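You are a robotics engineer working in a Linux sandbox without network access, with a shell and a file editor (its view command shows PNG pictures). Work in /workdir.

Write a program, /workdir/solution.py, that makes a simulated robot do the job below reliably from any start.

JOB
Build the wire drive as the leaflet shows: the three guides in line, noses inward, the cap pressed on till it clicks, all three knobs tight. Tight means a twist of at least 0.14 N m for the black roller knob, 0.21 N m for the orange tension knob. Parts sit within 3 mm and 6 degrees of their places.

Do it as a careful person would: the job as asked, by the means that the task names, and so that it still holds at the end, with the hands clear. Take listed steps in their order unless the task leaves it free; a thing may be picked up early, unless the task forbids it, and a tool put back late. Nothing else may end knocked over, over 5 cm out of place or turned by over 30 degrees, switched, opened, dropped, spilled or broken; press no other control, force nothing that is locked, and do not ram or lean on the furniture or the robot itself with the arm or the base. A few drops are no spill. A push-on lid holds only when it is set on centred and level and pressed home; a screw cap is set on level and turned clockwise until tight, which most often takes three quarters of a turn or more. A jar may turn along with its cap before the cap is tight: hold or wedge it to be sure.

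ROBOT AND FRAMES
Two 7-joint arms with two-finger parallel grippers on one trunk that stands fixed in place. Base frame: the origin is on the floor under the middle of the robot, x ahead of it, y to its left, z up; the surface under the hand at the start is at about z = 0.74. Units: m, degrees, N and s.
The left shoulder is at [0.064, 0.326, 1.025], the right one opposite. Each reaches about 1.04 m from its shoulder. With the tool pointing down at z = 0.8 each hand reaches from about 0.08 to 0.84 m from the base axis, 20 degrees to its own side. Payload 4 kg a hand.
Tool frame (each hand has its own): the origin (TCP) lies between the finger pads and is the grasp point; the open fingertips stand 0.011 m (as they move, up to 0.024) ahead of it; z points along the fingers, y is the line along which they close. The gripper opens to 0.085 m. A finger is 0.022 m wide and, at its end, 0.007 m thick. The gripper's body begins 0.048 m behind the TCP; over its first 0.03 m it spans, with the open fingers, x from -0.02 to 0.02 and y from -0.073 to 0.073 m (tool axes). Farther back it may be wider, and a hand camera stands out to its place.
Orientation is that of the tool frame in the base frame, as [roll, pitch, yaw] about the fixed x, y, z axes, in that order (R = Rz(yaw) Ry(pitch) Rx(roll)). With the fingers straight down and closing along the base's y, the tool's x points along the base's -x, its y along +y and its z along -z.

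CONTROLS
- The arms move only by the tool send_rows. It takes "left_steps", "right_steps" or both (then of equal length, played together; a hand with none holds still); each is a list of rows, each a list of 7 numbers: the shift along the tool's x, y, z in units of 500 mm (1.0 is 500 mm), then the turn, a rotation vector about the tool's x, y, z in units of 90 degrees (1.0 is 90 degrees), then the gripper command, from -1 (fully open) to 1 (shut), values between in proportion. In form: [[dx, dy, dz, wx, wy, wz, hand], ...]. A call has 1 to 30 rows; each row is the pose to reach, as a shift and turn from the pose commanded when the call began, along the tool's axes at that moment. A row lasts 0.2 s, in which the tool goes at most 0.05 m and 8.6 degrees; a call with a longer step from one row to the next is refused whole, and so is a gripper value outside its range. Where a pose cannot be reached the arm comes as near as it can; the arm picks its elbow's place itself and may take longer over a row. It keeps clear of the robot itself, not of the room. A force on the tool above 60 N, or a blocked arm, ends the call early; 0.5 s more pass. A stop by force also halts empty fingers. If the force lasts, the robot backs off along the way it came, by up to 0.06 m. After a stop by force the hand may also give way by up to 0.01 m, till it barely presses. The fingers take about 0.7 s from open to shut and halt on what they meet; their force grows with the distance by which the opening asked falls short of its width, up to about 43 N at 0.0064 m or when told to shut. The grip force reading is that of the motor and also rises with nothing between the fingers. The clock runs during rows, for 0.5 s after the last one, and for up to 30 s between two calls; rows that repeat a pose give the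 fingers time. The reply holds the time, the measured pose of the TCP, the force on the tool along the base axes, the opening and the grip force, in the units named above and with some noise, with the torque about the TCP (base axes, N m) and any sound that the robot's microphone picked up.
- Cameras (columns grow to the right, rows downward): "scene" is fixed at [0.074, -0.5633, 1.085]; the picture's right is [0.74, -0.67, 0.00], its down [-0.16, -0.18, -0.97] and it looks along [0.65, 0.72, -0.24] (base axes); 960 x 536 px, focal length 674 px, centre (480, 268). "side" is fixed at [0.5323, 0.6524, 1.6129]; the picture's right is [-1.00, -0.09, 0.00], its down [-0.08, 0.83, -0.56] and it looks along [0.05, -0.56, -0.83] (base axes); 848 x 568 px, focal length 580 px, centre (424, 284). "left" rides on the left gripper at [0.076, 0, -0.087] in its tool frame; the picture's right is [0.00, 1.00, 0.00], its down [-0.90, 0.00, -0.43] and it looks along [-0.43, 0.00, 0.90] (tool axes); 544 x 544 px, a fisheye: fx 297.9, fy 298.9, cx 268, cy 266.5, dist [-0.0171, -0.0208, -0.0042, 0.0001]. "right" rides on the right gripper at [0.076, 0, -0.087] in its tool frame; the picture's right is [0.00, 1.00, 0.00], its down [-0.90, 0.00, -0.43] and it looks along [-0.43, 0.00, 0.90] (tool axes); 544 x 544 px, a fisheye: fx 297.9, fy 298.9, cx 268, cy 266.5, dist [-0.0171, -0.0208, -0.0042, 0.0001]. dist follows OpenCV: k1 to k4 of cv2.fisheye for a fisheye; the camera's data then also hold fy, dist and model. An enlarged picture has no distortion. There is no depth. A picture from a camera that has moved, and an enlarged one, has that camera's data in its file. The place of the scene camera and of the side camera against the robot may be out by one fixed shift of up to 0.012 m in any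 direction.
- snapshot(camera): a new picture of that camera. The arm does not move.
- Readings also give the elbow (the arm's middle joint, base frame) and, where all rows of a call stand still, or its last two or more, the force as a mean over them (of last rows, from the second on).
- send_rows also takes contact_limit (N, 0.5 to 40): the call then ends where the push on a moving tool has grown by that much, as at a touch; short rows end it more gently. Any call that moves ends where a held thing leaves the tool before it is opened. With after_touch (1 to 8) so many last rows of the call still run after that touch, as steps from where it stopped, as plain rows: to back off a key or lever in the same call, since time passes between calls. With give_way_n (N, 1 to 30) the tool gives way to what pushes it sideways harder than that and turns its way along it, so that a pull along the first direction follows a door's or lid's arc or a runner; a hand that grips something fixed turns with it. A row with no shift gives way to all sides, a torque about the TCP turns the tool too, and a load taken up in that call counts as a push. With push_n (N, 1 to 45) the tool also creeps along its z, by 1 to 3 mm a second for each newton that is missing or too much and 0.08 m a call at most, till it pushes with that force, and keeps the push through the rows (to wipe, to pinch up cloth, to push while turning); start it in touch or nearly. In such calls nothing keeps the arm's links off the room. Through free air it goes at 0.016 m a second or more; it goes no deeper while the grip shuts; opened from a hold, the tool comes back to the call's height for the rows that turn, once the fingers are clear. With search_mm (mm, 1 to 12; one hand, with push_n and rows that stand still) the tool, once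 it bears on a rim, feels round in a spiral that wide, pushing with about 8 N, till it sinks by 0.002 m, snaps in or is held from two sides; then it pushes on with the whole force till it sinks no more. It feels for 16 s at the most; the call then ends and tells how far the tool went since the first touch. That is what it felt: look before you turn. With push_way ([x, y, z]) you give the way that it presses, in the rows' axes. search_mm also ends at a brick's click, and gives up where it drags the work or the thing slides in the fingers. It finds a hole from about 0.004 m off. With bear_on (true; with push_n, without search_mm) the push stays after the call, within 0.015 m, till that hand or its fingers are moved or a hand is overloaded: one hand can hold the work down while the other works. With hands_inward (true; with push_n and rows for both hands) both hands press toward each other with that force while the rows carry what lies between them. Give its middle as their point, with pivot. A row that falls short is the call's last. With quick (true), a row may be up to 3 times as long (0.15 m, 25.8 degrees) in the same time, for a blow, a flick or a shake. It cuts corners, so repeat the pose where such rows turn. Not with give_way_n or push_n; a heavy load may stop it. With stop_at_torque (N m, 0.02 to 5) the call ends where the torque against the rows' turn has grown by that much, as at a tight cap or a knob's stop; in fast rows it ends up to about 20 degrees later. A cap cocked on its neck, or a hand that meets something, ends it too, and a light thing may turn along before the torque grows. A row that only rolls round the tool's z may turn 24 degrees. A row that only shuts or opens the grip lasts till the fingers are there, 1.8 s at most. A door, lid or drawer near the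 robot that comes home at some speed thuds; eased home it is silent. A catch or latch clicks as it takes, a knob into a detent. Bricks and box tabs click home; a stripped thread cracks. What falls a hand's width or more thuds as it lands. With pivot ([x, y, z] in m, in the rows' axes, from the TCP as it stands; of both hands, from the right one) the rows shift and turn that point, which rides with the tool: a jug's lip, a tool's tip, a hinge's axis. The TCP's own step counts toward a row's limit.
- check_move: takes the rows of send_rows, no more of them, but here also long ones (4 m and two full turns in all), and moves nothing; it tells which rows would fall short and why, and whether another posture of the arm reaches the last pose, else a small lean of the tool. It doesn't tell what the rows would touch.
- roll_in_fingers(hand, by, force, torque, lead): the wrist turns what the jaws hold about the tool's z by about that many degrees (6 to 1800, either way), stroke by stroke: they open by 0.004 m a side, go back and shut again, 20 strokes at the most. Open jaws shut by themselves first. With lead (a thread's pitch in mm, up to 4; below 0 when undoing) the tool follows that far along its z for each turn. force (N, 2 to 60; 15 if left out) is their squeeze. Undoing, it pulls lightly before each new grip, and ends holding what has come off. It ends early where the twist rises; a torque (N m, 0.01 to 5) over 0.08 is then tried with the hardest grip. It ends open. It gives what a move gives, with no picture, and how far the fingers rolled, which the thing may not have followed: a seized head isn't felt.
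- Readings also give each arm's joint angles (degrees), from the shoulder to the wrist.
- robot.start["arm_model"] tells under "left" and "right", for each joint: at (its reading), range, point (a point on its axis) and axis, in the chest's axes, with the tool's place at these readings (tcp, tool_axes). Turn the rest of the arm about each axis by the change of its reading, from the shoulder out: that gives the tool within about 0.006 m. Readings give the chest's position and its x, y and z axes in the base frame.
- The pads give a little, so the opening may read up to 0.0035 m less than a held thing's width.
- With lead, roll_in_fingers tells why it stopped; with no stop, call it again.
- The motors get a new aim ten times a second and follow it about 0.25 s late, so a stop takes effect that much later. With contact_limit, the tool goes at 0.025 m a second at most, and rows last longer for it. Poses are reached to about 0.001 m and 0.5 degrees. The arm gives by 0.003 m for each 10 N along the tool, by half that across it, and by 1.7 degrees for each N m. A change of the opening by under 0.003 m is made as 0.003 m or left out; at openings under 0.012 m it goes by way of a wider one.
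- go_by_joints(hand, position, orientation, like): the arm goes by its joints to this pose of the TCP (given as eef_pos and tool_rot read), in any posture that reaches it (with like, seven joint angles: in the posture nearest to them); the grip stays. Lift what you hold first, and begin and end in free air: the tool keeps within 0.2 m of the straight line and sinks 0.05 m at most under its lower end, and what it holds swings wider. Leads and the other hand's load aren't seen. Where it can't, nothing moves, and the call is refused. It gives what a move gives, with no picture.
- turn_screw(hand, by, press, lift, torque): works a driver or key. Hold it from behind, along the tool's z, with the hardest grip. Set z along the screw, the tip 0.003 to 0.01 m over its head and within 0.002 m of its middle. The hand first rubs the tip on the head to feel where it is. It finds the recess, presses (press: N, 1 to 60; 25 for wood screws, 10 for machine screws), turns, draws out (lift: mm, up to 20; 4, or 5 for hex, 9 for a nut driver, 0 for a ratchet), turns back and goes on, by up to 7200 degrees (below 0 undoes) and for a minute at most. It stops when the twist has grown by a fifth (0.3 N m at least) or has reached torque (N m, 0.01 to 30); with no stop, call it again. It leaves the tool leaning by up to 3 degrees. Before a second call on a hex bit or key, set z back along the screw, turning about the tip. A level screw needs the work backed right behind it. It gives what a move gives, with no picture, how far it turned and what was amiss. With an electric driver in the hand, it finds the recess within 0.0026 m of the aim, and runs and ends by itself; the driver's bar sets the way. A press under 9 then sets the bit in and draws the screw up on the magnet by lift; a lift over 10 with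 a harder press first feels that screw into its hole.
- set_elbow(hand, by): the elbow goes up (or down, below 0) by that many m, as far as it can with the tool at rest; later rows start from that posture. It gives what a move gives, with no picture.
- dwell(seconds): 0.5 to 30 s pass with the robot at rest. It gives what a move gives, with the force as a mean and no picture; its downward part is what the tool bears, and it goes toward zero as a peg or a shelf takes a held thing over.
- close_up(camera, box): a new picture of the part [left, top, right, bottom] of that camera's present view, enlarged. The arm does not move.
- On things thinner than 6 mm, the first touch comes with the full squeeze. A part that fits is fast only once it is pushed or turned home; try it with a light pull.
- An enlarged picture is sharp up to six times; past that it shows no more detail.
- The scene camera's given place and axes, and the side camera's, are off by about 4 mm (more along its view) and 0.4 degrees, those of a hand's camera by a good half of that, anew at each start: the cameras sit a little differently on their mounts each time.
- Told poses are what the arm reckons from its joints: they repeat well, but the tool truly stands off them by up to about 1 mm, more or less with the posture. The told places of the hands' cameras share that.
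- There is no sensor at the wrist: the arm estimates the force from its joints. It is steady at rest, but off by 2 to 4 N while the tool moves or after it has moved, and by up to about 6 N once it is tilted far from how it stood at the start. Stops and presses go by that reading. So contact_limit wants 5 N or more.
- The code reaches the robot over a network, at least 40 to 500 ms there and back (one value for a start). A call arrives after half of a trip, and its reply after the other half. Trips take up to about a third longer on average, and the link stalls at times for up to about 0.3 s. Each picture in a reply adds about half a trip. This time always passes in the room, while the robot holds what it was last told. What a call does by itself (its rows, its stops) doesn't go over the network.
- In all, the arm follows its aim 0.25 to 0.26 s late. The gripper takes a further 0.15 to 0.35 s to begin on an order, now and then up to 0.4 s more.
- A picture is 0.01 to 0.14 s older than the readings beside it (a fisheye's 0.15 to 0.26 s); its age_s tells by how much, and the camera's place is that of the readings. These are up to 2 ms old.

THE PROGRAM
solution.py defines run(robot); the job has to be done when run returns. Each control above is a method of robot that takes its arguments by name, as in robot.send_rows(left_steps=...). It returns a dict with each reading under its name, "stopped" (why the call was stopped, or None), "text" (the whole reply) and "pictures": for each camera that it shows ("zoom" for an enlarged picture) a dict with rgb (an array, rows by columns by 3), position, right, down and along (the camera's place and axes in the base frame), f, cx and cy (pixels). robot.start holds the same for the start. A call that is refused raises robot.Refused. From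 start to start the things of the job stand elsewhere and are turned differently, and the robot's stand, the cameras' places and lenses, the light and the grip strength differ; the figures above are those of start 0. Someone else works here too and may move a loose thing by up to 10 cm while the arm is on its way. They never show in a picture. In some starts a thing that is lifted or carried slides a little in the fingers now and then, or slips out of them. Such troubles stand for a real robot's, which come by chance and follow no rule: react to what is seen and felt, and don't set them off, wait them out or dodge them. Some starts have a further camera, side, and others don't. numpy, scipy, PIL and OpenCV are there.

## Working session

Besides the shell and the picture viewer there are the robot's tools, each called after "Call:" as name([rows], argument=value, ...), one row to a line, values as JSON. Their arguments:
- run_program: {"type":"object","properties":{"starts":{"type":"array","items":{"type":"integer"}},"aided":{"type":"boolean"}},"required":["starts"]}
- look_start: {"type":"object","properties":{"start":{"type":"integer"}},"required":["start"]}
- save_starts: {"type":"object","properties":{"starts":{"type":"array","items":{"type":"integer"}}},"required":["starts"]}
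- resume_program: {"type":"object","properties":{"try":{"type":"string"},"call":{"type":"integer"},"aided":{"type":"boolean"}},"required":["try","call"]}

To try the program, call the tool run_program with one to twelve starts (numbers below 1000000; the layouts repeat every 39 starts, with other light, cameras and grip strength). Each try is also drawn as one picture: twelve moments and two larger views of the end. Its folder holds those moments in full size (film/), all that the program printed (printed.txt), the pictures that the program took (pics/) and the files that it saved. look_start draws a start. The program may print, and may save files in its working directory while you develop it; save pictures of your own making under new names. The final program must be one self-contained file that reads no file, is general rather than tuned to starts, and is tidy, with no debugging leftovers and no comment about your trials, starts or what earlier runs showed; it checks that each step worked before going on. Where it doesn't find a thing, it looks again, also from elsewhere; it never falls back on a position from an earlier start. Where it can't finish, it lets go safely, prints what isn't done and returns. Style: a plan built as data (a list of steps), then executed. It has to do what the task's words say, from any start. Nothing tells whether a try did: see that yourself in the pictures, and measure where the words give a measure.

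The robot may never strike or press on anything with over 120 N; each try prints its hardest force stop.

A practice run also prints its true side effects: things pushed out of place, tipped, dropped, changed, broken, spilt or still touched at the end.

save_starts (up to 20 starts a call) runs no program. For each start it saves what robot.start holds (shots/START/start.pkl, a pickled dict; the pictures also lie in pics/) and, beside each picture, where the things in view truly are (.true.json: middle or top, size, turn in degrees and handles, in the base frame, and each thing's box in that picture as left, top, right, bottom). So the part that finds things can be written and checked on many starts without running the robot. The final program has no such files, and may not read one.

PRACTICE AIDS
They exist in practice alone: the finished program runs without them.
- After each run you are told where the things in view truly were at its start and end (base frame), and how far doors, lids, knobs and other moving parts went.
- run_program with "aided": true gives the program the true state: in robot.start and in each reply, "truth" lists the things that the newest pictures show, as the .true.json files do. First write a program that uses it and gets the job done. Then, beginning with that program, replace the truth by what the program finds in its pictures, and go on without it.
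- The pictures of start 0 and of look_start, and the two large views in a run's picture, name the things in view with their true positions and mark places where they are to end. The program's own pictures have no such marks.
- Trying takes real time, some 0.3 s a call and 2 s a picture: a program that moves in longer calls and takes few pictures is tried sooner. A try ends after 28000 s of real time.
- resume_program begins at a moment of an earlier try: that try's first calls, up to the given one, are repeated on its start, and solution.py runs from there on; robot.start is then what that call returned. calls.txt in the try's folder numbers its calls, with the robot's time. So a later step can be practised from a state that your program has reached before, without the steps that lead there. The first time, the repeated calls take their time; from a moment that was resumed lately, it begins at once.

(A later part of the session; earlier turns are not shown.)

```bash
cd /workdir && cat src/e_arm.py src/f_bench.py src/g_plan.py
```

```text
# ---------------------------------------------------------------- the arms

DOWN = np.diag([-1.0, 1.0, -1.0, 1.0])  # fingers down, the camera on the robot's side
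OPEN = 85.0
HIGH = 1000.0  # the TCP while the table is looked over


class Trouble(Exception):
    """Something did not go as it should; the step may be tried again."""


class Hopeless(Exception):
    """The job cannot be finished."""


def fingertip(opening):
    """How far the fingertips stand ahead of the TCP; they swing on links."""
    return np.sqrt(57.5 ** 2 - (opening / 2 - 5.7) ** 2) - 33.3


def hand_shape(opening):
    h, e = opening / 2, fingertip(opening)
    hand = Shape().solid(-17, 17, -45, 45, -100, -48)
    for x, y0, y1, z0, z1 in [(11, h, h + 7.5, e - 38, e), (7.5, h + 7.5, h + 13.6, e - 38, e - 4),
                              (19.5, h + 4, h + 19, e - 58, e - 39), (13.5, h + 19, h + 32, e - 58, e - 40),
                              (19.5, 8, max(68, h + 33), -100, e - 58)]:
        hand.solid(-x, x, y0, y1, z0, z1).solid(-x, x, -y1, -y0, z0, z1)
    return hand


@lru_cache
def hand_points(opening):
    """Points on the hand's outside, with its wrist and camera."""
    bulky = [(-40, 40, -40, 40, -180, -95), (58, 100, -16, 16, -118, -78), (-58, -30, -16, 16, -120, -76),
             (-45, 45, -45, 45, -360, -180)]
    points = []
    for box in hand_shape(opening).boxes + bulky:
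        pitch = 3.8 if box[5] > 0 else 9 if box[5] > -50 else 14
        ticks = [np.linspace(a, b, 2 + int((b - a) / pitch)) for a, b in zip(box[0::2], box[1::2])]
        grid = np.array(list(product(*ticks)))
        on_faces = np.isclose(grid, box[0::2]) | np.isclose(grid, box[1::2])
        points.append(grid[(on_faces.sum(1) > 1) | np.isclose(grid[:, 2], box[5])])
    return np.vstack(points)


def slant(tool):
    return 180 - lean(tool)


def hand_yaw(tool):
    return np.degrees(np.arctan2(-tool[0, 1], tool[1, 1]))


def camera_pose(picture):
    T = shift(*np.multiply(picture["position"], 1000))
    T[:3, :3] = Rotation.from_matrix(np.c_[picture["right"], picture["down"], picture["along"]]).as_matrix()
    return T


class Arm:
    def __init__(self, robot, side, sounds):
        self.robot, self.side, self.sounds, self.reply, self.command = robot, side, sounds, robot.start, -1.0
        model = robot.start["arm_model"][side]
        joints = (np.array(model["point"]) + robot.start["chest position"]) * 1000
        self.shoulder = np.r_[joints[0, :2], joints[1, 2]]
        self.links = norm(joints[3] - joints[1]), norm(joints[5] - joints[3])
        self.hand_length = norm(self.tool[:3, 3] - joints[5])
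        self.senses = np.sign(model["axis"][0][2]), -np.sign(np.dot(model["axis"][6], self.tool[:3, 2]))
        self.lens = robot.start["pictures"][side]
        self.mount = self.told_mount = inv(self.tool) @ camera_pose(self.lens)
        self.hindered = False

    def call(self, control, **arguments):
        """Runs one of the robot's controls; tells why it stopped early, if it did."""
        try:
            self.reply = getattr(self.robot, control)(**arguments)
        except self.robot.Refused as refusal:
            raise Trouble(f"{control} was refused: {refusal}") from refusal
        self.sounds.append(str(self.reply.get("heard", "")))
        return self.reply["stopped"]

    def read(self, name):
        return np.array(self.reply[f"{self.side}_{name}"])

    @property
    def tool(self):
        T = shift(*self.read("eef_pos") * 1000)
        T[:3, :3] = Rotation.from_euler("xyz", self.read("tool_rot"), degrees=True).as_matrix()
        return T

    @property
    def opening(self):
        return float(self.read("gripper_width")) * 1000

    @property
    def down(self):
        """Straight down, in the tool's axes."""
        return (-self.tool[2, :3]).tolist()

    def to_wrist(self, tool):
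        return tool[:3, 3] - self.hand_length * tool[:3, 2] - self.shoulder

    def spare_reach(self, tool):
        return sum(self.links) - norm(self.to_wrist(tool))

    def azimuth(self, tool):
        d = self.to_wrist(tool)
        return np.degrees(np.arctan2(d[1], d[0]))

    def posture(self, tool):
        """The joint angles for that pose with the elbow up. The last is 0 with the camera away from the shoulder."""
        d, (a, b) = self.to_wrist(tool), self.links
        elbow = np.arccos(np.clip((d @ d - a * a - b * b) / (2 * a * b), -1, 1))
        rise = np.arctan2(norm(d[:2]), d[2]) - np.arctan2(b * np.sin(elbow), a + b * np.cos(elbow))
        M = turn(y=-np.degrees(rise + elbow)) @ turn(z=-self.azimuth(tool)) @ tool
        wrist = np.arctan2(M[1, 2], M[0, 2]), np.arccos(np.clip(M[2, 2], -1, 1)), np.arctan2(M[2, 1], M[2, 0])
        return np.r_[self.azimuth(tool), np.degrees([rise, 0, elbow, *wrist])]

    def wrist_roll(self, tool):
        return self.posture(tool)[6]

    @property
    def roll(self):
        """The wrist's roll now, which may be past half a turn."""
        joint = self.senses[1] * self.read("joint angles")[6]
        return joint + wrap(self.wrist_roll(self.tool) - joint)

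    def swung(self, tool):
        """How far the hand is turned from that pose about the upright, the way that the wrist has gone."""
        rolled = self.roll - self.wrist_roll(tool)
        return rolled + wrap(hand_yaw(self.tool) - hand_yaw(tool) - rolled)

    def upright(self, point, roll):
        """The pose at that point with the fingers down and the wrist at that roll."""
        return shift(*point) @ turn(z=self.azimuth(shift(*point) @ DOWN) + roll - 180) @ DOWN

    def drawn_in(self, tool, spare=8.0):
        """The pose, if need be shifted level toward the shoulder till it is in reach."""
        d = self.to_wrist(tool)
        radius = np.sqrt((sum(self.links) - spare) ** 2 - d[2] ** 2)
        return shift(*d[:2] * min(0.0, radius / norm(d[:2]) - 1)) @ tool

    def follow(self, poses, **options):
        """Runs through the poses, one to a row; tells why it stopped early, if it did."""
        for first in range(0, len(poses), 30):
            here, rows = inv(self.tool), []
            if first:
                here = inv(poses[first - 1])
            for T in poses[first:first + 30]:
                step = here @ T
                rows.append([*map(float, step[:3, 3] / 500), *map(float, rotvec(step) / 90), self.command])
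            if self.call("send_rows", **{f"{self.side}_steps": rows}, **options):
                return self.reply["stopped"]
        return None

    def line(self, goal, pace=20.0, start=None):
        start = self.tool if start is None else start
        d = gap(start, goal)
        n = int(max(norm(d[:3]) / pace, norm(d[3:]) / 7.5)) + 1
        return [nudged(start, d * k / n) for k in range(1, n + 1)]

    def move(self, goal, pace=20.0, **options):
        return self.follow(self.line(goal, pace), **options)

    def glide(self, poses):
        """Follows a way on which nothing should stop the hand."""
        if self.follow(poses):
            raise Trouble(f"the {self.side} hand was {self.reply['stopped']}")

    def rise(self, by):
        if by > 0:
            self.glide(self.line(self.drawn_in(shift(z=by) @ self.tool, 3), 10))

    def settle(self, goal, within=0.25):
        """Moves to a near pose in free air, and corrects what the joints' friction leaves."""
        for slack in (0, 0, 0.1, 0.2, 0.4, 0.7, 1.1, 1.5):
            self.glide(self.line(goal))
            error = gap(self.tool, goal)
            if max(norm(error[:2]) - within, abs(error[2]) - 0.7, norm(error[3:]) - 0.4) < slack:
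                return
        self.fall_short()

    def fall_short(self):
        self.hindered = True
        raise Trouble(f"the {self.side} hand does not get to its pose")

    def travel(self, goal, height):
        """Up till the TCP is at that height, across with the wrist rolling the way that it can, and down."""
        q = self.read("joint angles")
        if self.hindered or self.command < 1 and (q[1] < -10 or abs(q[2]) > 45 or abs(q[4]) > 70):
            self.straighten()
        start = self.tool
        height = max(height, goal[2, 3])
        a, b = (self.drawn_in(shift(z=max(0.0, height - T[2, 3])) @ T) for T in (start, goal))
        swing = self.wrist_roll(b) + self.azimuth(b) - self.roll - self.azimuth(a)
        rest = gap(a, nudged(b, [0, 0, 0, 0, 0, -swing]))
        n = int(max(norm(rest[:3]) / 35, (abs(swing) + norm(rest[3:])) / 7)) + 2
        shares = np.arange(1, n + 1) / n
        across = [nudged(nudged(a, rest * s), [0, 0, 0, 0, 0, swing * s]) for s in shares]
        for poses in ([self.line(a, 25)] if a[2, 3] > start[2, 3] + 1 else []) + [across]:
            for first in range(0, len(poses), 22):
                stops = [self.tool] + [self.drawn_in(T, 4) for T in poses[first:first + 22]]
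                self.glide([T for here, there in zip(stops, stops[1:]) for T in self.line(there, 45, here)])
        if norm(gap(self.tool, b)[:3]) > 15:
            self.fall_short()
        self.settle(goal, 1.5)

    def straighten(self):
        """Takes the posture with the elbow up, in which no joint but the last is near its end."""
        self.hindered = False
        self.rise(HIGH - self.tool[2, 3])
        tool = self.drawn_in(self.upright([*self.tool[:2, 3], HIGH], np.clip(self.roll, -120, 120)), 15)
        like = self.posture(tool) * (self.senses[0], 1, 1, 1, 1, 1, self.senses[1])
        if self.tool[2, 3] > HIGH - 90:
            self.call("go_by_joints", hand=self.side, position=(tool[:3, 3] / 1000).tolist(), like=like.tolist(),
                      orientation=Rotation.from_matrix(tool[:3, :3]).as_euler("xyz", degrees=True).tolist())

    def fingers(self, opening, wait=True):
        """Opens to that width, now or with the next move; 0 grips with the full force."""
        self.command = float(np.clip(1 - 2 * opening / OPEN, -1, 1))
        if wait:
            self.follow([self.tool] * 3)

    def view(self, picture):
        tool = camera_pose(picture) @ inv(self.told_mount)
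        tool[:3, 3] = self.tool[:3, 3]
        return View(picture, tool, self.mount, max(self.opening, 0))

    def snapshot(self):
        return self.view(self.robot.snapshot(camera=self.side)["pictures"][self.side])

    def look(self, points):
        """An enlarged picture that takes in the points."""
        pixels = to_pixels(self.lens, apply(inv(self.tool @ self.mount), points))
        size = self.lens["rgb"].shape[0]
        half = np.clip(np.ptp(pixels, axis=0).max() / 2, size / 12, 0.33 * size)
        middle = (pixels.min(0) + pixels.max(0)) / 2 - size / 2
        middle *= min(1.0, (0.58 * size - 1.25 * half) / (norm(middle) + 1e-9))
        middle = np.clip(middle + size / 2, half + 2, size - half - 2)
        box = [int(v) for v in (*(middle - half), *(middle + half))]
        return self.view(self.robot.close_up(camera=self.side, box=box)["pictures"]["zoom"])


# ---------------------------------------------------------------- the bench from above

CELL = 2.0
GRID = np.stack(np.meshgrid(np.arange(150, 1150, CELL), np.arange(-700, 900, CELL), indexing="ij"), -1)
LABEL = shift(-45, -56)  # the middle of the base's yellow label, which is 50 long

Blob = namedtuple("Blob", "point area colour")


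def disc(diameter):
    n = int(diameter / CELL) | 1
    return cv2.getStructuringElement(cv2.MORPH_ELLIPSE, (n, n))


def patches(mask):
    count, labels = cv2.connectedComponents(np.uint8(mask))
    return (labels == i for i in range(1, count))


class Overview:
    """A fisheye picture laid out on the grid: which cells it shows, and how far they differ from the bare table."""

    def __init__(self, view):
        self.view, self.level = view, TABLE + 10
        self.colour, self.seen = self.laid_out(self.level)
        red = self.colour[..., 0]
        usual = np.median(self.colour[self.seen & (red <= np.percentile(red[self.seen], 40))], axis=0)
        self.contrast = norm(self.colour - usual) - 0.03
        for _ in range(2):
            bare = np.float32(self.bare)
            sums = cv2.GaussianBlur(self.colour * bare[..., None], (0, 0), 12) + 0.02 * usual
            self.contrast = norm(self.colour - sums / (cv2.GaussianBlur(bare, (0, 0), 12)[..., None] + 0.02))

    @property
    def bare(self):
        return self.seen & (self.contrast < 0.1)

    def laid_out(self, z):
        view, points = self.view, np.dstack([GRID, np.full(GRID.shape[:2], z)])
        seen = norm(GRID - view.eye[:2]) < view.eye[2] - z
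        seen[seen] = unit(points[seen] - view.eye) @ view.camera[:3, 2] > 0.68
        seen[seen] = ~view.hand[0].hides(apply(inv(view.tool), points[seen]), apply(inv(view.tool), view.eye), -2)
        pixels = np.zeros(GRID.shape)
        pixels[seen] = view.project(points[seen])
        log = np.log(view.sample(cv2.GaussianBlur(np.float32(view.picture["rgb"]), (0, 0), 0.9), pixels) + 2)
        return log[..., [0, 2]] - log[..., [1]], seen

    def base_guesses(self):
        """The poses in which the base may stand, going by what looks like its label."""
        colour, seen = self.laid_out(TABLE + PLATE)
        yellow = np.uint8(seen & (colour[..., 1] < -0.65) & (colour[..., 0] < 0.5))
        for patch in patches(cv2.morphologyEx(yellow, cv2.MORPH_CLOSE, disc(6))):
            middle, sides, angle = cv2.minAreaRect(np.float32(GRID[patch]))
            if 40 < max(sides) < 58 and 5 < min(sides) < 20:
                for way in (0, 180):
                    yield shift(*middle, TABLE + PLATE) @ turn(z=angle + way + 90 * np.argmax(sides)) @ inv(LABEL)

    def blobs(self, known):
        """The small things that stand out from the table beside the known bodies, the clearest first."""
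        seen, eye = self.seen.copy(), self.view.eye
        rays = np.dstack([GRID, np.full(GRID.shape[:2], self.level)]) - eye
        on_table = eye + rays * (eye[2] - TABLE) / (eye[2] - self.level)
        for shape, T in known:
            seen[seen] = ~shape.hides(apply(inv(T), on_table[seen]), apply(inv(T), eye), -5)
        for least in (0.17, 0.1):
            marked = np.uint8(~seen | (self.contrast > least))
            small = marked & ~cv2.morphologyEx(marked, cv2.MORPH_OPEN, disc(70)) & seen
            for patch in patches(cv2.morphologyEx(small, cv2.MORPH_OPEN, disc(6))):
                if patch.sum() * CELL ** 2 > 120:
                    yield Blob(np.r_[GRID[patch].mean(0), self.level], patch.sum() * CELL ** 2,
                               np.median(self.colour[patch], axis=0))

    def empty_at(self, point, radius):
        return self.bare[norm(GRID - point[:2]) < radius].mean() > 0.93


class Bench:
    """Where the table has been seen bare; all else may be in the hands' way."""

    def __init__(self):
        self.bare = np.zeros(GRID.shape[:2], bool)
        self.vacant = self.bare.copy()
        self.room = np.zeros(GRID.shape[:2], np.float32)

    def note(self, overview, base):
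        self.bare |= overview.bare
        self.vacant |= overview.bare
        free = self.bare if base is None else self.bare | (norm(GRID - base[:2, 3]) < 150)
        taken = cv2.morphologyEx(np.uint8(~free), cv2.MORPH_OPEN, disc(50))
        inside, outside = (cv2.distanceTransform(mask, cv2.DIST_L2, 5) for mask in (taken, 1 - taken))
        self.room = (outside - inside) * CELL

    def claim(self, spot):
        """Keeps a spot from being chosen again till it is seen bare anew."""
        self.vacant &= norm(GRID - spot[:2, 3]) > 70

    def distance(self, points):
        """About how far the points are from the clutter, which is taken to narrow with height."""
        i, j = np.clip((points[:, :2] - GRID[0, 0]) / CELL, 0, np.array(self.room.shape) - 1).astype(int).T
        return self.room[i, j] + 0.25 * (points[:, 2] - TABLE)


# ---------------------------------------------------------------- choosing how to hold a part

Hold = namedtuple("Hold", "grip tilt tool")  # tool: the tool's pose in the part's frame
Stance = namedtuple("Stance", "cost tool")
Route = namedtuple("Route", "cost arm hold take put", defaults=(None,) * 4)
TILTS = (0, -5, 5, -10, 10, -15, 15, -20, 20, -30, 30)


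def holds(kind):
    for tilt, grip in product(TILTS, kind.grips):
        dip = abs(np.sin(np.radians(tilt)))
        aside = np.sign(tilt) * min(4.0, 12 * dip)
        for flip in (0, 180) if kind.folds == 1 else (0,):
            yield Hold(grip, tilt, grip.frame @ shift(z=grip.low + (10 - abs(aside)) * dip) @ turn(z=flip)
                       @ DOWN @ turn(y=tilt) @ shift(x=aside, z=-fingertip(grip.width)))


@lru_cache
def wide_holds(kind):
    """Holds from all round for a part that has fallen, each with what speaks against it; the firmest first."""
    found, flips = [], (0, 180) if kind.folds == 1 else (0,)
    for grip, flip, tilt, depth, aside in product(kind.grips + kind.spare_grips, flips, range(-180, 180, 15),
                                                  (8, 5, 3, 1), (0, -6, 6, -9, 9)):
        tip, strip = fingertip(grip.width), np.arange(grip.low, grip.high + 0.1)
        tool = shift(z=strip.mean()) @ turn(z=flip) @ DOWN @ turn(y=tilt) @ shift(x=aside, z=depth - tip)
        x, _, z = apply(inv(tool), strip[:, None] * (0, 0, 1)).T
        bearing, tool = np.sum((abs(x) < 9.5) & (z < tip - 1.5)), grip.frame @ tool
        if (bearing >= 4 and kind.shape.distance(apply(tool, hand_points(grip.width + 4))).min() > 1
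                and hand_shape(grip.width + 4).distance(apply(inv(tool), kind.shape.points)).min() > 0):
            found.append((max(0, 8 - bearing) + (8 - depth) / 8 + (aside / 7) ** 2, Hold(grip, tilt, tool)))
    return sorted(found, key=lambda f: f[0])


def rests(kind, grip):
    """The steady ways to put a held part down, each with how far that is from standing."""
    for angle, cost in ((0, 0), (90, 20), (-90, 20), (180, 0 if kind.reversible else 40)):
        T = turn(z=grip.heading) @ turn(x=angle) @ turn(z=-grip.heading) @ shift(*-kind.centre)
        height = -apply(T, kind.shape.points)[:, 2].min()
        if height < 22:
            yield cost, shift(z=height) @ T


def best_stance(arm, tools, opening, moves, obstacles, bench, roomy, roll=0):
    """Of the tool poses the one that is best in reach, also after each of the moves, clear of the obstacles
    by about roomy, and near that roll of the wrist."""
    points, best = hand_points(opening), Stance(np.inf, None)
    near = [(shape, T) for shape, T in obstacles if norm(T[:2, 3] - tools[0][:2, 3]) < 260 or shape is BASE]
    for tool in (tool for tool in tools if slant(tool) < 63):
        spare = min(arm.spare_reach(move @ tool) for move in [np.eye(4), *moves])
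        azimuth, *_, elbow, twist, bend, wrist = arm.posture(tool)
        across = -np.sign(arm.shoulder[1]) * azimuth
        cost = (max(0, 25 - spare) / 10 + max(0, abs(wrist) - 140) / 8 + abs(wrist - roll) / 200
                + max(0, slant(tool) - 30) ** 2 / 300 + max(0, abs(twist) - 40) / 20
                + max(0, 35 - bend, bend - 90) / 10 + max(0, across - 62) / 4)
        if (spare > 5 and abs(wrist) < 165 and elbow < 138 and abs(twist) < 75 and 12 < bend < 104 and across < 75
                and cost < best.cost):
            hand = apply(tool, points)
            room = distances(hand, near).min() if hand[:, 2].min() > TABLE + 2 else 0
            cost += 8 * max(0, 1 - room / roomy) ** 2 if room > 0.1 * roomy else np.inf
            cost += np.clip(10 - bench.distance(hand).min(), 0, 60) / 8
            best = min(best, Stance(cost, tool), key=lambda stance: stance.cost)
    return best
```

```bash
cd /workdir && sed -n 1,350p src/h_job.py
```

```text
# ---------------------------------------------------------------- the job

HOVER = 60.0  # a carried part's foot over the plate
DETOUR = 6.0  # what it costs to put a part down and take it anew
ATTEMPTS = 12
SURVEY = [(570, 190), (800, 200), (800, 470), (550, 470), (570, -50), (760, -50), (790, -320), (550, -320)]


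@dataclass(eq=False)
class Part:
    """A loose part."""
    kind: Kind
    pose: np.ndarray


Load = namedtuple("Load", "arm kind hold held")  # held: the tool's pose in the part's frame, as seen


class Job:
    def __init__(self, robot):
        self.sounds = []
        self.arms = [Arm(robot, side, self.sounds) for side in ("left", "right")]
        self.active, self.load = self.arms[0], None
        self.base, self.bench, self.parts, self.seated = None, Bench(), [], []
        self.doubts = []  # points near which a missing part may be
        self.failures = []  # the routes that did not get the present part

    # ---- what is known

    def fitted(self, but=None):
        return [(place.kind.shape, self.base @ place.seat) for place in self.seated if place is not but]

    def bodies(self, but=None):
        built = [] if self.base is None else [(BASE, self.base), *self.fitted(but)]
        return built + [(part.kind.shape, part.pose) for part in self.parts if part is not but]

    def loose(self, kind):
        return [part for part in self.parts if part.kind is kind]

    def missing(self):
        needed = [place.kind for place in PLACES if place not in self.seated]
        return [kind for kind in KINDS if len(self.loose(kind)) < needed.count(kind)]

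    def complete(self):
        return self.base is not None and not self.missing()

    def clear_height(self):
        """The height of the TCP at which an empty hand passes over all."""
        top = max([38.5] + [place.seat[2, 3] + place.kind.height for place in self.seated])
        return TABLE + PLATE + top + (65 if self.missing() else 40)

    def park(self, arm):
        arm.travel(arm.upright([330, 1.45 * arm.shoulder[1], HIGH], np.clip(arm.roll, -90, 90)), HIGH)

    def arm_for(self, spot):
        return min(self.arms, key=lambda arm: norm(arm.shoulder[:2] - spot[:2]) - 60 * (arm is self.active))

    def use(self, arm):
        if arm is not self.active:
            self.park(self.active)
        self.active = arm

    # ---- finding things

    def scan(self, spot, roll=0):
        """Looks down on the table from over the spot, notes what has come or gone, and gives the new blobs."""
        arm = self.arm_for(spot)
        self.use(arm)
        if self.load is None:
            arm.fingers(OPEN, wait=False)
        tool = arm.upright([*spot, HIGH], roll) @ shift(x=-arm.mount[0, 3])
        arm.travel(arm.drawn_in(tool, 15), self.clear_height())
        overview = Overview(arm.snapshot())
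        if self.base is None:
            for fit in (locate_base(overview.view, guess, [], 8, 6) for guess in overview.base_guesses()):
                if fit.score > 0.35:
                    self.base = level(fit.pose, TABLE + PLATE)
        if self.load is not None:
            return []
        self.bench.note(overview, self.base)
        self.parts = [part for part in self.parts if not overview.empty_at(part.pose[:3, 3], part.kind.radius + 4)]
        new = []
        for blob in overview.blobs(self.bodies()):
            if distances(blob.point[None], self.bodies())[0] > 3 and all(norm(blob.point - b.point) > 12 for b in new):
                new.append(blob)
                self.identify(arm, blob)
        return new

    def identify(self, arm, blob):
        """Takes an enlarged picture of a blob and notes the part that explains it best, if any does."""
        view = arm.look(around(shift(*blob.point), 45 if blob.area > 1500 else 30, -10, 20))
        found = []
        for kind in KINDS:
            mismatch = norm(blob.colour - kind.colour)
            if mismatch < 1.0 and blob.area > 0.6 * kind.radius ** 2:
                rise = (view.eye[2] - TABLE - 0.55 * kind.height) / (view.eye[2] - blob.point[2])
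                x, y, _ = view.eye + rise * (blob.point - view.eye) - kind.shape.middle
                pose, score, count = locate(view, kind, shift(x, y, TABLE), self.bodies(), 13, 180)
                score -= 0.25 * max(0, mismatch - 0.25)
                if score > (0.42 if kind.folds > 20 else 0.58):
                    found.append((count * (score - 0.3), Part(kind, pose)))
        if found:
            part = max(found, key=lambda f: f[0])[1]
            if part.kind in self.missing() and all(norm(gap(part.pose, p.pose)[:2]) > 14 for p in self.parts):
                self.parts.append(part)

    def lookouts(self, near):
        """Spots to look from, with the wrist's roll: all over the table, round the base, and all over again."""
        def nearest(spots):
            return spots if near is None else sorted(spots, key=lambda spot: norm(near[:2] - spot))

        yield from ((spot, 0) for spot in nearest(SURVEY))
        if self.base is not None:
            ring = apply(self.base, [(150, 0, 0), (0, 130, 0), (-150, 0, 0), (0, -130, 0)])[:, :2]
            yield from ((spot, roll) for roll in (0, 110) for spot in nearest(list(ring)))
        for roll in (100, -100):
            yield from ((spot, roll) for spot in nearest(list(product((420, 660), (400, 160, -80, -320)))))

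    def search(self, found, near=None):
        for spot, roll in self.lookouts(near):
            if found():
                break
            self.scan(spot, roll)
        return found()

    def circle(self, arm, areas, stations=((-110, 0), (0, 0), (110, 0))):
        """Pictures of each area (a set of points) from several sides; a station is the wrist's roll and a height."""
        self.use(arm)
        arm.fingers(OPEN, wait=False)
        way = 1 if arm.roll < 0 else -1
        for roll, rise in stations:
            tool = arm.upright([*np.vstack(areas).mean(0)[:2], self.clear_height() + rise], way * roll) @ shift(x=-15)
            arm.travel(arm.drawn_in(tool, 15), self.clear_height())
            yield [arm.look(points) for points in areas]

    def calibrate(self, arm):
        """Finds how the camera sits on the hand, from views of the base."""
        sights, start = [], self.base
        for view, in self.circle(arm, [around(start, 75, 0, 20)], ((-110, 5), (0, 60), (0, 0), (110, 5))):
            pose, score, _ = locate_base(view, start, [], 12, 3)
            if score < 0.35:
                self.base = None
                raise Trouble("the base is not where it was")
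            sights.append((view, inv(view.camera) @ pose))
        sigma = np.array([2.5, 2.5, 2.5, 0.3, 0.3, 0.3, 5, 5, 0.5, 0.01, 0.01, 3])

        def model(x, i):
            return sights[i][0].tool @ nudged(arm.told_mount, x[:6]), nudged(start, x[6:])

        def misfit(x):
            poses = [model(x, i) for i in range(len(sights))]
            errors = [gap(inv(camera) @ base, seen) for (camera, base), (_, seen) in zip(poses, sights)]
            return np.r_[np.ravel(np.array(errors) / (0.3, 0.3, 0.5, 1, 1, 0.3)), x / sigma]

        x = least_squares(misfit, np.zeros(12)).x
        x = adjust([(view, BASE, []) for view, _ in sights], model, x, sigma, (1.5, 1, 0.7, 0.5))
        arm.mount, self.base = nudged(arm.told_mount, x[:6]), nudged(start, x[6:])

    def survey(self):
        """Finds the base and the parts, and calibrates the hand cameras."""
        self.park(self.arms[1])
        self.active = self.arms[0]
        for spot in SURVEY:
            self.scan(spot)
        self.search(self.complete)
        if self.base is None:
            raise Trouble("the base is not to be seen")
        for arm in sorted(self.arms, key=lambda arm: arm is not self.active):
            self.calibrate(arm)

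    def sight_base(self, arm):
        """Takes the base's pose anew from where the hand is, which cancels the arm's own errors there."""
        others = self.fitted()
        if self.load is not None:
            others.append((self.load.kind.shape, arm.tool @ inv(self.load.held)))
        pose, score, _ = locate_base(arm.look(around(self.base, 80, 0, 20)), self.base, others, 3, 0)
        if score < 0.35:
            self.base = None
            raise Trouble("the base is not where it was")
        self.base = pose

    # ---- choosing arms and holds

    @contextmanager
    def trying(self, route):
        """Notes the route as one that has failed if there is trouble."""
        try:
            yield
        except Trouble:
            self.failures.append(route)
            raise

    def mistrust(self, arm, hold):
        return sum((failed.arm is arm) + (failed.hold.grip == hold.grip) * (1 + 2 * (failed.hold.tilt == hold.tilt))
                   for failed in self.failures)

    def route(self, kind, part, targets, turning=False):
        """The best arm and hold to take the part, if one is given, and to put it in one of the target poses."""
        best, obstacles = Route(np.inf), [*self.bodies(but=part), (UNDER_PLATE, self.base)]
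        moves = [shift(z=min(60, TABLE + PLATE + HOVER - targets[0][2, 3]))]
        moves += [about(targets[0][:3, 3], angle) for angle in (-50, 50) if turning]
        for hold, arm in product(holds(kind), self.arms):
            cost = (abs(hold.tilt) / 4 + 2 * DETOUR * (turning and hold.tilt != 0)
                    + 0.7 * kind.grips.index(hold.grip) + 0.5 * (arm is not self.active) + self.mistrust(arm, hold))
            take = Stance(0, arm.tool)
            if cost < best.cost and isinstance(part, Part):
                take = best_stance(arm, [part.pose @ S @ hold.tool for S in kind.likenesses], hold.grip.width + 14,
                                   [shift(z=45)], obstacles, self.bench, 12, arm.roll)
            if cost + take.cost < best.cost:
                put = best_stance(arm, [T @ hold.tool for T in targets], hold.grip.width + 4, moves, obstacles,
                                  self.bench, 4, 90 if turning else arm.wrist_roll(take.tool))
                if cost + take.cost + put.cost < best.cost:
                    best = Route(cost + take.cost + put.cost, arm, hold, take.tool, put.tool)
        return best

    def approaches(self, spot):
        """The level directions from which a hand can lean far over to take what lies on the spot."""
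        ways = [spot @ turn(z=a) for a in range(0, 360, 15)]
        leaning = [shift(z=5) @ turn(y=60) @ DOWN @ turn(z=flip) @ shift(x=9, z=-25) for flip in (0, 180)]
        costs = [min(best_stance(arm, T @ leaning, 22, [shift(z=50)], self.bodies(), self.bench, 4).cost
                     for arm in self.arms) for T in ways]
        costs = np.minimum(costs, 20)
        costs += (np.roll(costs, 1) + np.roll(costs, -1)) / 2
        return np.array([T[:3, 0] for T, cost in zip(ways, costs) if cost <= np.percentile(costs, 25)])

    def landing(self, arm, kind, hold, spot, approaches, limit=np.inf):
        """The best stance in which to put a held part down on the spot: standing if that can be, else with its
        top toward one of the approaches, so that it can be stood up next."""
        best = Stance(limit, None)
        for cost, rest in rests(kind, hold.grip):
            drop = max(0.0, 2.5 - apply(rest @ hold.tool, hand_points(hold.grip.width))[:, 2].min())
            cost += drop
            if cost < best.cost and drop < 7:
                poses = [spot @ turn(z=a) @ shift(z=drop) @ rest for a in range(0, 360, 15)]
                poses = [T for T in poses if abs(T[2, 2]) > 0.5 or max(approaches @ T[:3, 2]) > 0.99]
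                stance = best_stance(arm, [T @ hold.tool for T in poses], hold.grip.width + 5, [shift(z=45)],
                                     self.bodies(), self.bench, 10)
                if cost + stance.cost < best.cost:
                    best = Stance(cost + stance.cost, stance.tool)
        return best

    def rescue_route(self, kind, pose, play, skew):
        """The best arm and hold to take a part in any pose, and to put it down nearer to standing. The fingers
        come wider than it by the play, and may be askew to it, so that it turns as they shut."""
        best, spot, obstacles = Route(np.inf), self.free_spot(45), self.bodies()
        approaches, poses = self.approaches(spot), [kind.squared(pose) @ S for S in kind.likenesses]
        for (cost, hold), arm in product(wide_holds(kind), self.arms):
            cost += self.mistrust(arm, hold)
            if cost + 20 * hold.grip.axial < best.cost:
                tools = [nudged(T @ hold.tool, [0, 0, 0, 0, 0, a]) for T in poses for a in {-skew, skew}]
                take = best_stance(arm, tools, hold.grip.width + play, [shift(z=50)], obstacles, self.bench, play / 2)
                if cost + take.cost < best.cost:
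                    put = self.landing(arm, kind, hold, spot, approaches, best.cost - cost - take.cost)
                    if put.tool is not None:
                        best = Route(cost + take.cost + put.cost, arm, hold, take.tool, put.tool)
        return best

    def seats(self, place):
        return [self.base @ place.seat @ S for S in place.kind.likenesses]

    def free_spot(self, radius):
        """A bare place on the table with room around it, in reach of both arms if there is one."""
        cells = GRID[::5, ::5][self.bench.vacant[::5, ::5]]
        points = np.c_[cells, np.full(len(cells), TABLE + 5)]
        room = np.min([distances(points, self.bodies()), distances(points, [(UNDER_PLATE, self.base)]) - 25,
                       self.bench.distance(points) + 10], axis=0) - radius
        reach = np.max([norm(cells - arm.shoulder[:2]) for arm in self.arms], axis=0)
        merit = np.minimum(room, 20) * 4 + np.minimum(room, 50) - np.maximum(reach - 660, 0) / 2 - reach / 50
        return shift(*cells[merit.argmax()], TABLE)

    # ---- handling

    def grasp(self, arm, hold, tool, tolerance):
        """Feels its way to that pose and shuts the fingers; checks the width of what they hold."""
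        if arm.move(tool @ shift(z=-1), 5, contact_limit=8):
            raise Trouble("the hand met something on its way down")
        arm.settle(tool)
        arm.fingers(0)
        if abs(arm.opening - hold.grip.width) > tolerance:
            raise Trouble("the fingers did not close on it as they should")

    def take(self, part, route):
        """Takes a close look at the part, grips it and checks the grip."""
        arm, kind, width = route.arm, part.kind, route.hold.grip.width
        self.use(arm)
        arm.fingers(width + 14, wait=False)
        with self.trying(route):
            arm.travel(shift(z=42) @ route.take, self.clear_height())
        self.parts.remove(part)
        self.doubts = [part.pose[:3, 3]]
        view = arm.look(around(part.pose, kind.radius + 10, 0, kind.height))
        pose, score, _ = locate(view, kind, part.pose, self.bodies(), 8, 9)
        if score < 0.3 or abs(gap(part.pose, pose)[5]) > 15:
            raise Trouble("it is not where it was")
        tool = pose @ inv(part.pose) @ route.take
        with self.trying(route):
            arm.glide(arm.line(shift(z=42) @ tool))
            self.grasp(arm, route.hold, tool, 2.5)
        view = arm.look(around(pose, kind.radius + 5, 0, kind.height))
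        guess = level(view.tool @ inv(route.hold.tool), pose[2, 3])
        pose, score, _ = locate(view, kind, guess, self.bodies(), 3, 2 if kind.folds == 1 else 9)
        if score < 0.35 or norm(gap(guess, pose)[:2]) > 3:
            pose = guess
        self.load = Load(arm, kind, route.hold, inv(pose) @ view.tool)

    def check_hold(self):
        """Looks how the part sits in the fingers; allows for it having slid along them."""
        arm, kind, hold, held = self.load
        if arm.opening < hold.grip.width - 3:
            raise Trouble("it has left the fingers")
        view = arm.look(around(arm.tool @ inv(held), kind.radius + 5, 0, kind.height))
        was, others = view.tool @ inv(held), self.bodies()
        turns = np.linspace(-0.4, 0.4, 5) * 360 / kind.folds if kind.folds > 2 else [0]
        slid = match(view, kind.shape, [was @ turn(z=a) for a in turns], others, 7, 0.5,
                     ((0, 0, 1), view.tool[:3, 1] / 4))
        kept, slid = (refine(view, kind.shape, T, (0.3, 0.3, 3, 1.5, 1.5, 3), others) for T in (was, slid))
        now, score, _ = slid if slid.score > kept.score + 0.1 else kept
        slide = gap(was, now)
        if score < 0.3 or lean(now) > 4 or abs(slide[2]) > (1.5 if hold.tilt else 6.5):
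            raise Trouble("it has slid in the fingers")
        if abs(slide[2]) > 1:
            self.load = self.load._replace(held=shift(z=-slide[2]) @ held)

    def carry(self, tool):
        """Lifts the held part over all, and brings it to that pose of the tool."""
        arm, kind, _, held = self.load
        below = max(T[2, 3] - apply(T @ inv(held), kind.shape.points)[:, 2].min() for T in (arm.tool, tool))
        arm.travel(tool, TABLE + PLATE + HOVER + below)

    def let_go(self):
        arm, width = self.load.arm, self.load.hold.grip.width
        self.load = None
        arm.fingers(width + 5)

    def set_down(self, tool):
        """Puts the held part on the table, and gives its pose there."""
        arm, _, _, held = self.load
        self.bench.claim(tool)
        self.carry(shift(z=45) @ tool)
        arm.move(shift(z=-2) @ tool, 4, contact_limit=8)
        if arm.tool[2, 3] > tool[2, 3] + 12:
            raise Trouble("the free spot is taken")
        pose = arm.tool @ inv(held)
        self.doubts = [pose[:3, 3]]
        self.let_go()
        arm.glide(arm.line(arm.drawn_in(arm.tool @ shift(z=-45), 3), 10))
        return pose

    def put_away(self):
        """Puts what the hand holds on a free spot."""
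```

```bash
cd /workdir && sed -n 350,690p src/h_job.py
```

```text
        """Puts what the hand holds on a free spot."""
        arm, kind, hold, held = self.load
        self.use(arm)
        spot = self.free_spot(45)
        stance = self.landing(arm, kind, hold._replace(tool=held), spot, self.approaches(spot))
        if stance.tool is None:
            self.bench.claim(spot)
            raise Trouble("there is no room to put it down")
        self.set_down(stance.tool)

    def relay(self, part, angle):
        """Moves a part to a free spot, with that heading if it can; tells whether a hand could do so."""
        spot = self.free_spot(part.kind.radius) @ turn(z=angle)
        for angles, limit in (([0], DETOUR), (range(0, 360, 15), np.inf)):
            route = self.route(part.kind, part, [spot @ turn(z=a) for a in angles])
            if route.cost < limit:
                self.take(part, route)
                self.parts.append(Part(part.kind, level(self.set_down(route.put), TABLE)))
                return True
        return False

    def make_room(self, blocked):
        """Moves a neighbour away from a part that no hand can get at; tells whether it could."""
        near = sorted(self.parts, key=lambda part: norm(gap(part.pose, blocked.pose)[:2]))
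        self.parts.append(blocked)
        try:
            return any(self.relay(part, 0) for part in near if norm(gap(part.pose, blocked.pose)[:2]) < 90)
        finally:
            self.parts.remove(blocked)

    def insert(self, place, put):
        """Brings the held part over its seat and lowers it there; a knob is started on its thread."""
        arm, _, hold, _ = self.load
        seat = inv(self.base) @ put @ inv(hold.tool)
        self.carry(shift(z=HOVER - seat[2, 3]) @ put)
        self.sight_base(arm)
        self.check_hold()
        tool = self.base @ seat @ self.load.held
        arm.glide(arm.line(shift(z=place.entry + 8) @ tool))
        arm.settle(shift(z=place.entry + 2) @ tool)
        self.sounds.clear()
        bottom = tool[2, 3] + place.rest
        arm.move(shift(z=place.rest - 2) @ tool, 2, contact_limit=10)
        if arm.tool[2, 3] > bottom + 2:
            arm.follow([arm.tool] * 3, push_n=10, search_mm=4, push_way=arm.down)
            arm.move(shift(z=bottom - 2 - arm.tool[2, 3]) @ arm.tool, 2, contact_limit=10)
        self.check_hold()
        if (arm.tool @ inv(self.load.held))[2, 3] > (self.base @ seat)[2, 3] + place.rest + 2.5:
            raise Trouble("it does not go on")
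        if place.tight:
            self.swing(arm, place, arm.tool, self.leeway(arm, place, arm.tool)[0], True)
        self.let_go()
        arm.rise(HOVER - seat[2, 3] - place.rest)
        if place.tight:
            self.sight_base(arm)

    def check_seat(self, arm, place):
        """Notes the part as seated if a picture shows it so."""
        kind, seat = place.kind, self.base @ place.seat @ shift(z=place.rest)
        view = arm.look(around(seat, kind.radius + 10, 0, kind.height))
        pose, score, _ = locate(view, kind, seat, self.bodies(), 3, 180 if kind.folds > 2 else 8)
        error = gap(seat, pose)
        if score < 0.35 or norm(error[:2]) > 2.8:
            self.doubts.insert(0, seat[:3, 3])
            raise Trouble("it is not on its seat")
        if kind.folds in (1, 2) and abs(error[5]) > 4:
            self.parts.append(Part(kind, pose))
            raise Trouble("it is not in line")
        self.seated.append(place)
        self.doubts, self.failures = [], []

    def reach_for(self, place, kind, opening, rise):
        """Brings a hand over a seated part; gives the route and the tool's pose at the part."""
        route = self.route(kind, place, self.seats(place), place.tight > 0)
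        if route.cost == np.inf:
            raise Hopeless("no hand can get at it")
        arm, in_base = route.arm, inv(self.base) @ route.put
        self.use(arm)
        arm.fingers(opening, wait=False)
        arm.travel(shift(z=rise) @ route.put, self.clear_height())
        self.sight_base(arm)
        return route, self.base @ in_base

    # ---- parts that have gone missing

    def examine(self, kind, middles, hints):
        """The best sighting of a part in the tiles with those middles, from three sides."""
        areas = [around(shift(*middle), TILE + 0.7 * kind.radius, -15, 15) for middle in middles]
        views = list(zip(*self.circle(self.arm_for(np.mean(middles, 0)), areas)))
        for part in self.parts:  # a falling part may have shoved its neighbours
            if norm(part.pose[:3, 3] - middles[0]) < TILE + part.kind.radius:
                fit = max((locate(view, part.kind, part.pose, [], 20, 180) for view in views[0]), key=lambda f: f.score)
                part.pose = fit.pose if fit.score > 0.55 and fit.count > 100 else part.pose
        found, missed = [], [apply(route.take, (0, 0, fingertip(route.hold.grip.width))) for route in self.failures]
        for middle in middles:
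            score, pose = find_fallen(views.pop(0), kind, middle, self.bodies(), hints)
            found.append(Sighting(score - 0.08 * sum(norm(p - apply(pose, kind.centre)) < 25 for p in missed), pose))
        return ranked(found)[0]

    def hunt(self, kind):
        """The pose of a missing part. The longer nothing better shows, the less clear a sighting may be."""
        near = self.doubts[0] if self.doubts else self.active.tool[:3, 3]
        plate_turn = 0 if norm(near[:2] - self.base[:2, 3]) < 160 else len(SURVEY)
        place = next(place for place in PLACES if place not in self.seated)
        best, examined = Sighting(0.0, None), []
        for n, (spot, roll) in enumerate([*((doubt[:2], 0) for doubt in self.doubts), *self.lookouts(near)]):
            blobs = self.scan(spot, roll)
            if kind not in self.missing():
                part = self.loose(kind)[-1]
                self.parts.remove(part)
                score, pose = self.examine(kind, [apply(part.pose, kind.centre)], [part.pose])
                upright = kind.righted(pose)
                return part.pose if score < 0.3 or lean(upright) < 20 and upright[2, 3] < TABLE + 6 else pose
            for blob in sorted(blobs, key=lambda blob: norm(blob.point - near)):
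                if (best.score < 0.55 and norm(blob.colour - kind.colour) < 0.6 and blob.area < 2 * kind.outline
                        and self.bench.distance(blob.point[None])[0] > 0
                        and all(norm(blob.point - point) > 15 for point in examined)):
                    examined.append(blob.point)
                    best = ranked([best, self.examine(kind, [blob.point], [])])[0]
            if n == plate_turn and best.score < 0.55:
                hints = [self.base @ place.seat @ shift(z=place.rest)] if place.kind is kind else []
                best = ranked([best, self.examine(kind, apply(self.base, OVER_PLATE), hints)])[0]
            if best.score > max(0.3, 0.55 - 0.05 * n):
                return best.pose
        raise Hopeless(f"the {kind.name} is not to be seen")

    def rescue(self, kind, pose):
        """Takes a part that lies in any pose, and puts it on the table: standing, or at least nearer to that."""
        for play, skew in ((8, 0), (3, 0), (12, 15), (20, 30)):
            route = self.rescue_route(kind, pose, play, skew)
            if route.arm is not None:
                break
        else:
            if not self.make_room(Part(kind, pose)):
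                raise Hopeless(f"no hand can get at the {kind.name}")
            self.doubts = [pose[:3, 3]]
            return
        arm, self.doubts = route.arm, [pose[:3, 3]]
        self.use(arm)
        arm.fingers(route.hold.grip.width + play, wait=False)
        with self.trying(route):
            arm.travel(route.take @ shift(z=-45), self.clear_height())
            self.grasp(arm, route.hold, route.take, 3.5)
            self.load = Load(arm, kind, route.hold, route.hold.tool)
            out = shift(z=40) @ arm.tool if pose[2, 3] > TABLE + PLATE / 2 else arm.tool @ shift(z=-45)
            if arm.move(out, 4, contact_limit=15) and arm.opening > route.hold.grip.width - 3.5:
                self.let_go()
                raise Trouble("it is caught")
        self.set_down(route.put)

    def gather(self):
        """Finds the missing parts; one that has toppled or lies on the base is stood on the table."""
        for _ in range(ATTEMPTS):
            if not self.missing():
                return
            kind, place = self.missing()[0], next(place for place in PLACES if place not in self.seated)
            pose = kind.righted(self.hunt(kind))
            errors = np.array([gap(seat, pose) for seat in self.seats(place)])
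            error = errors[norm(errors[:, 3:]).argmin()]
            if lean(pose) < 12 and pose[2, 3] < TABLE + 5:
                self.parts.append(Part(kind, level(pose, TABLE)))
            elif (kind is place.kind and norm(error[:2]) < 2.8 and error[2] < place.rest + 2.5 and lean(pose) < 8
                  and (kind.folds not in (1, 2) or abs(error[5]) < 4)):
                self.seated.append(place)
            else:
                self.rescue(kind, pose)
        raise Hopeless(f"the {kind.name} cannot be made to stand")

    # ---- turning knobs

    def leeway(self, arm, place, tool):
        """How far the tool can swing from that pose about a knob's axis, clockwise (below 0) and the other way."""
        axis, limits = (self.base @ place.seat)[:3, 3], []
        points, obstacles = hand_points(place.kind.grips[0].width + 8), self.bodies(but=place)
        for way in (-1, 1):
            angle = 0
            while abs(angle) < 170:
                T = about(axis, angle + 5 * way) @ tool
                if (arm.spare_reach(T) < 5 or way * arm.wrist_roll(T) > 155
                        or distances(apply(T, points), obstacles).min() < 0.5):
                    break
                angle += 5 * way
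            limits.append(angle)
        return limits

    def swing(self, arm, place, tool, angle, gripping):
        """Swings the hand about a knob's axis to that angle from the pose; tells whether the twist stopped it."""
        axis, start = (self.base @ place.seat)[:3, 3], arm.swung(tool)
        rows = 30 if gripping else 2 + int(abs(angle - start) / 7)
        poses = [about(axis, a) @ tool for a in np.linspace(start, angle, rows + 1)[1:]]
        return arm.follow(poses, stop_at_torque=place.tight + 0.16) if gripping else arm.glide(poses)

    def stroke(self, arm, place, tool, start, end):
        """Grips the knob with the hand swung to one angle, and turns it to the other."""
        self.swing(arm, place, tool, start, False)
        arm.fingers(0)
        stiff = self.swing(arm, place, tool, end, True)
        arm.fingers(place.kind.grips[0].width + 8)
        return stiff

    def sight_knob(self, arm, place):
        """A knob's pose in the base's frame, with its height."""
        kind, seat, others = place.kind, self.base @ place.seat, self.bodies(but=place)
        view = arm.look(around(seat, kind.radius + 6, 0, kind.height))
        pose = locate(view, kind, seat, others, 6, 180).pose
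        return refine(view, kind.shape, pose, (3, 3, 3, 0.01, 0.01, 3), others, depth=0.01).pose

    def holds_fast(self, arm, place, hold, tool):
        """Whether the knob is down, and stays as it is under well over its twist or the slipping hardest grip."""
        fold, before = 360 / place.kind.folds, self.sight_knob(arm, place)
        if before[2, 3] > (self.base @ place.seat)[2, 3] + 3:
            return False
        ahead, back = self.leeway(arm, place, tool)
        start = np.clip(arm.swung(tool), ahead + 1.25 * fold, back - fold / 2)
        start += wrap(heading(before) - heading(tool @ inv(hold.tool)) - start, fold)
        self.stroke(arm, place, tool, start, start - 0.75 * fold)
        return abs(wrap(heading(self.sight_knob(arm, place)) - heading(before), fold)) < fold / 7

    # ---- the plan's actions

    def seat(self, place):
        """Brings a part to its seat, by way of a free spot where one hold will not do well for both ends."""
        kind, turning = place.kind, place.tight > 0

        def choose():
            routes = [(part, self.route(kind, part, self.seats(place), turning)) for part in self.loose(kind)]
            return min(routes, key=lambda r: r[1].cost)

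        self.gather()
        if place in self.seated:
            return
        if place.covers:
            self.align(place.covers)
        part, route = choose()
        if route.cost > DETOUR and route.cost > DETOUR + self.route(kind, None, self.seats(place), turning).cost:
            if not self.relay(part, heading(self.base @ place.seat)):
                self.parts.remove(part)
                self.rescue(kind, part.pose)
                self.gather()
            part, route = choose()
        if route.cost == np.inf:
            raise Trouble("no hand can bring it to its seat")
        self.take(part, route)
        self.insert(place, route.put)
        self.check_seat(route.arm, place)

    def align(self, place):
        """Looks whether a seated part is still in line, and seats it anew if not."""
        if place not in self.seated:
            return self.seat(place)
        route, _ = self.reach_for(place, place.kind, 40, 40)
        self.seated.remove(place)
        return self.check_seat(route.arm, place)

    def press(self, place):
        """Pushes the cap home with the shut fingers."""
        top = place.kind.height
        route, tool = self.reach_for(place, replace(place.kind, grips=[Grip(0, 0, top, top)]), 0, 35)
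        arm = route.arm
        arm.settle(shift(z=6) @ tool)
        arm.move(shift(z=-3) @ tool, 1, contact_limit=8)
        arm.follow([arm.tool] * 12, push_n=32, push_way=arm.down)
        home = arm.tool[2, 3] < tool[2, 3] + 2
        arm.rise(35)
        if not (home or any("snap" in sound or "click" in sound for sound in self.sounds)):
            raise Trouble("it has not clicked")

    def screw(self, place):
        """Turns a knob down till it is tight."""
        route, tool = self.reach_for(place, place.kind, place.kind.grips[0].width + 10, 28)
        arm, tool = route.arm, shift(z=place.rest / 3) @ tool
        arm.settle(shift(z=26) @ tool)
        if arm.move(shift(z=1) @ tool, 4, contact_limit=8):
            raise Trouble("the hand met something on its way down")
        turns = 0
        while turns < 4 * place.rest / PITCH:
            if route.hold.tilt:
                ahead, back = self.leeway(arm, place, tool)
                back = min(back, ahead + 170)
                stiff = self.stroke(arm, place, tool, back, ahead) or turns > place.rest / PITCH - 1
                turns += max(back - ahead, 60) / 360
            else:
                stiff = arm.call("roll_in_fingers", hand=arm.side, by=1800, lead=PITCH, torque=place.tight + 0.08)
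                turns += max(arm.reply.get("fingers rolled", 0), 180) / 360
                arm.settle(about(tool[:3, 3], arm.swung(tool)) @ tool, 0.5)
            if stiff and self.holds_fast(arm, place, route.hold, tool):
                return arm.rise(28)
        raise Trouble("it does not get tight")

    # ---- running the plan

    def free_hand(self):
        """Takes the hand up from whatever it was at, and puts down what it holds."""
        arm = self.active
        if self.load is not None and arm.opening < self.load.hold.grip.width - 3:
            self.doubts.insert(0, arm.tool[:3, 3])
            self.load = None
        if self.load is None:
            arm.fingers(min(OPEN, max(arm.opening + 6, OPEN * (1 - arm.command) / 2)))
        arm.rise(self.clear_height() - arm.tool[2, 3])
        if self.base is None and not self.search(lambda: self.base is not None, arm.tool[:3, 3]):
            raise Hopeless("the base is not to be seen")
        if self.load is not None:
            self.put_away()

    def persist(self, name, action, *arguments):
        """Tries an action till it has worked."""
        for attempt in range(ATTEMPTS):
            try:
                if attempt:
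                    self.free_hand()
                return action(*arguments)
            except (Trouble, ValueError, cv2.error) as trouble:  # the latter two come of a fit that has run wild
                print(f"{name}: {trouble}")
        raise Hopeless(f"{name} has failed too often")

    def withdraw(self):
        """Lets go of everything and takes the hand out of the way."""
        for move in (self.free_hand, self.free_hand, lambda: self.park(self.active)):
            try:
                move()
            except (Trouble, Hopeless) as trouble:
                print(f"withdrawing: {trouble}")


def run(robot):
    job, steps = Job(robot), [(f"{action} the {place.kind.name}", action, place) for action, place in PLAN]
    try:
        job.persist("look the bench over", job.survey)
        while steps:
            name, action, place = steps[0]
            job.persist(name, getattr(job, action), place)
            steps.pop(0)
    except Hopeless as reason:
        print(f"Stopped: {reason}.")
    job.withdraw()
    print(f"Not done: {', '.join(name for name, *_ in steps)}." if steps else "The wire drive is built.")
```

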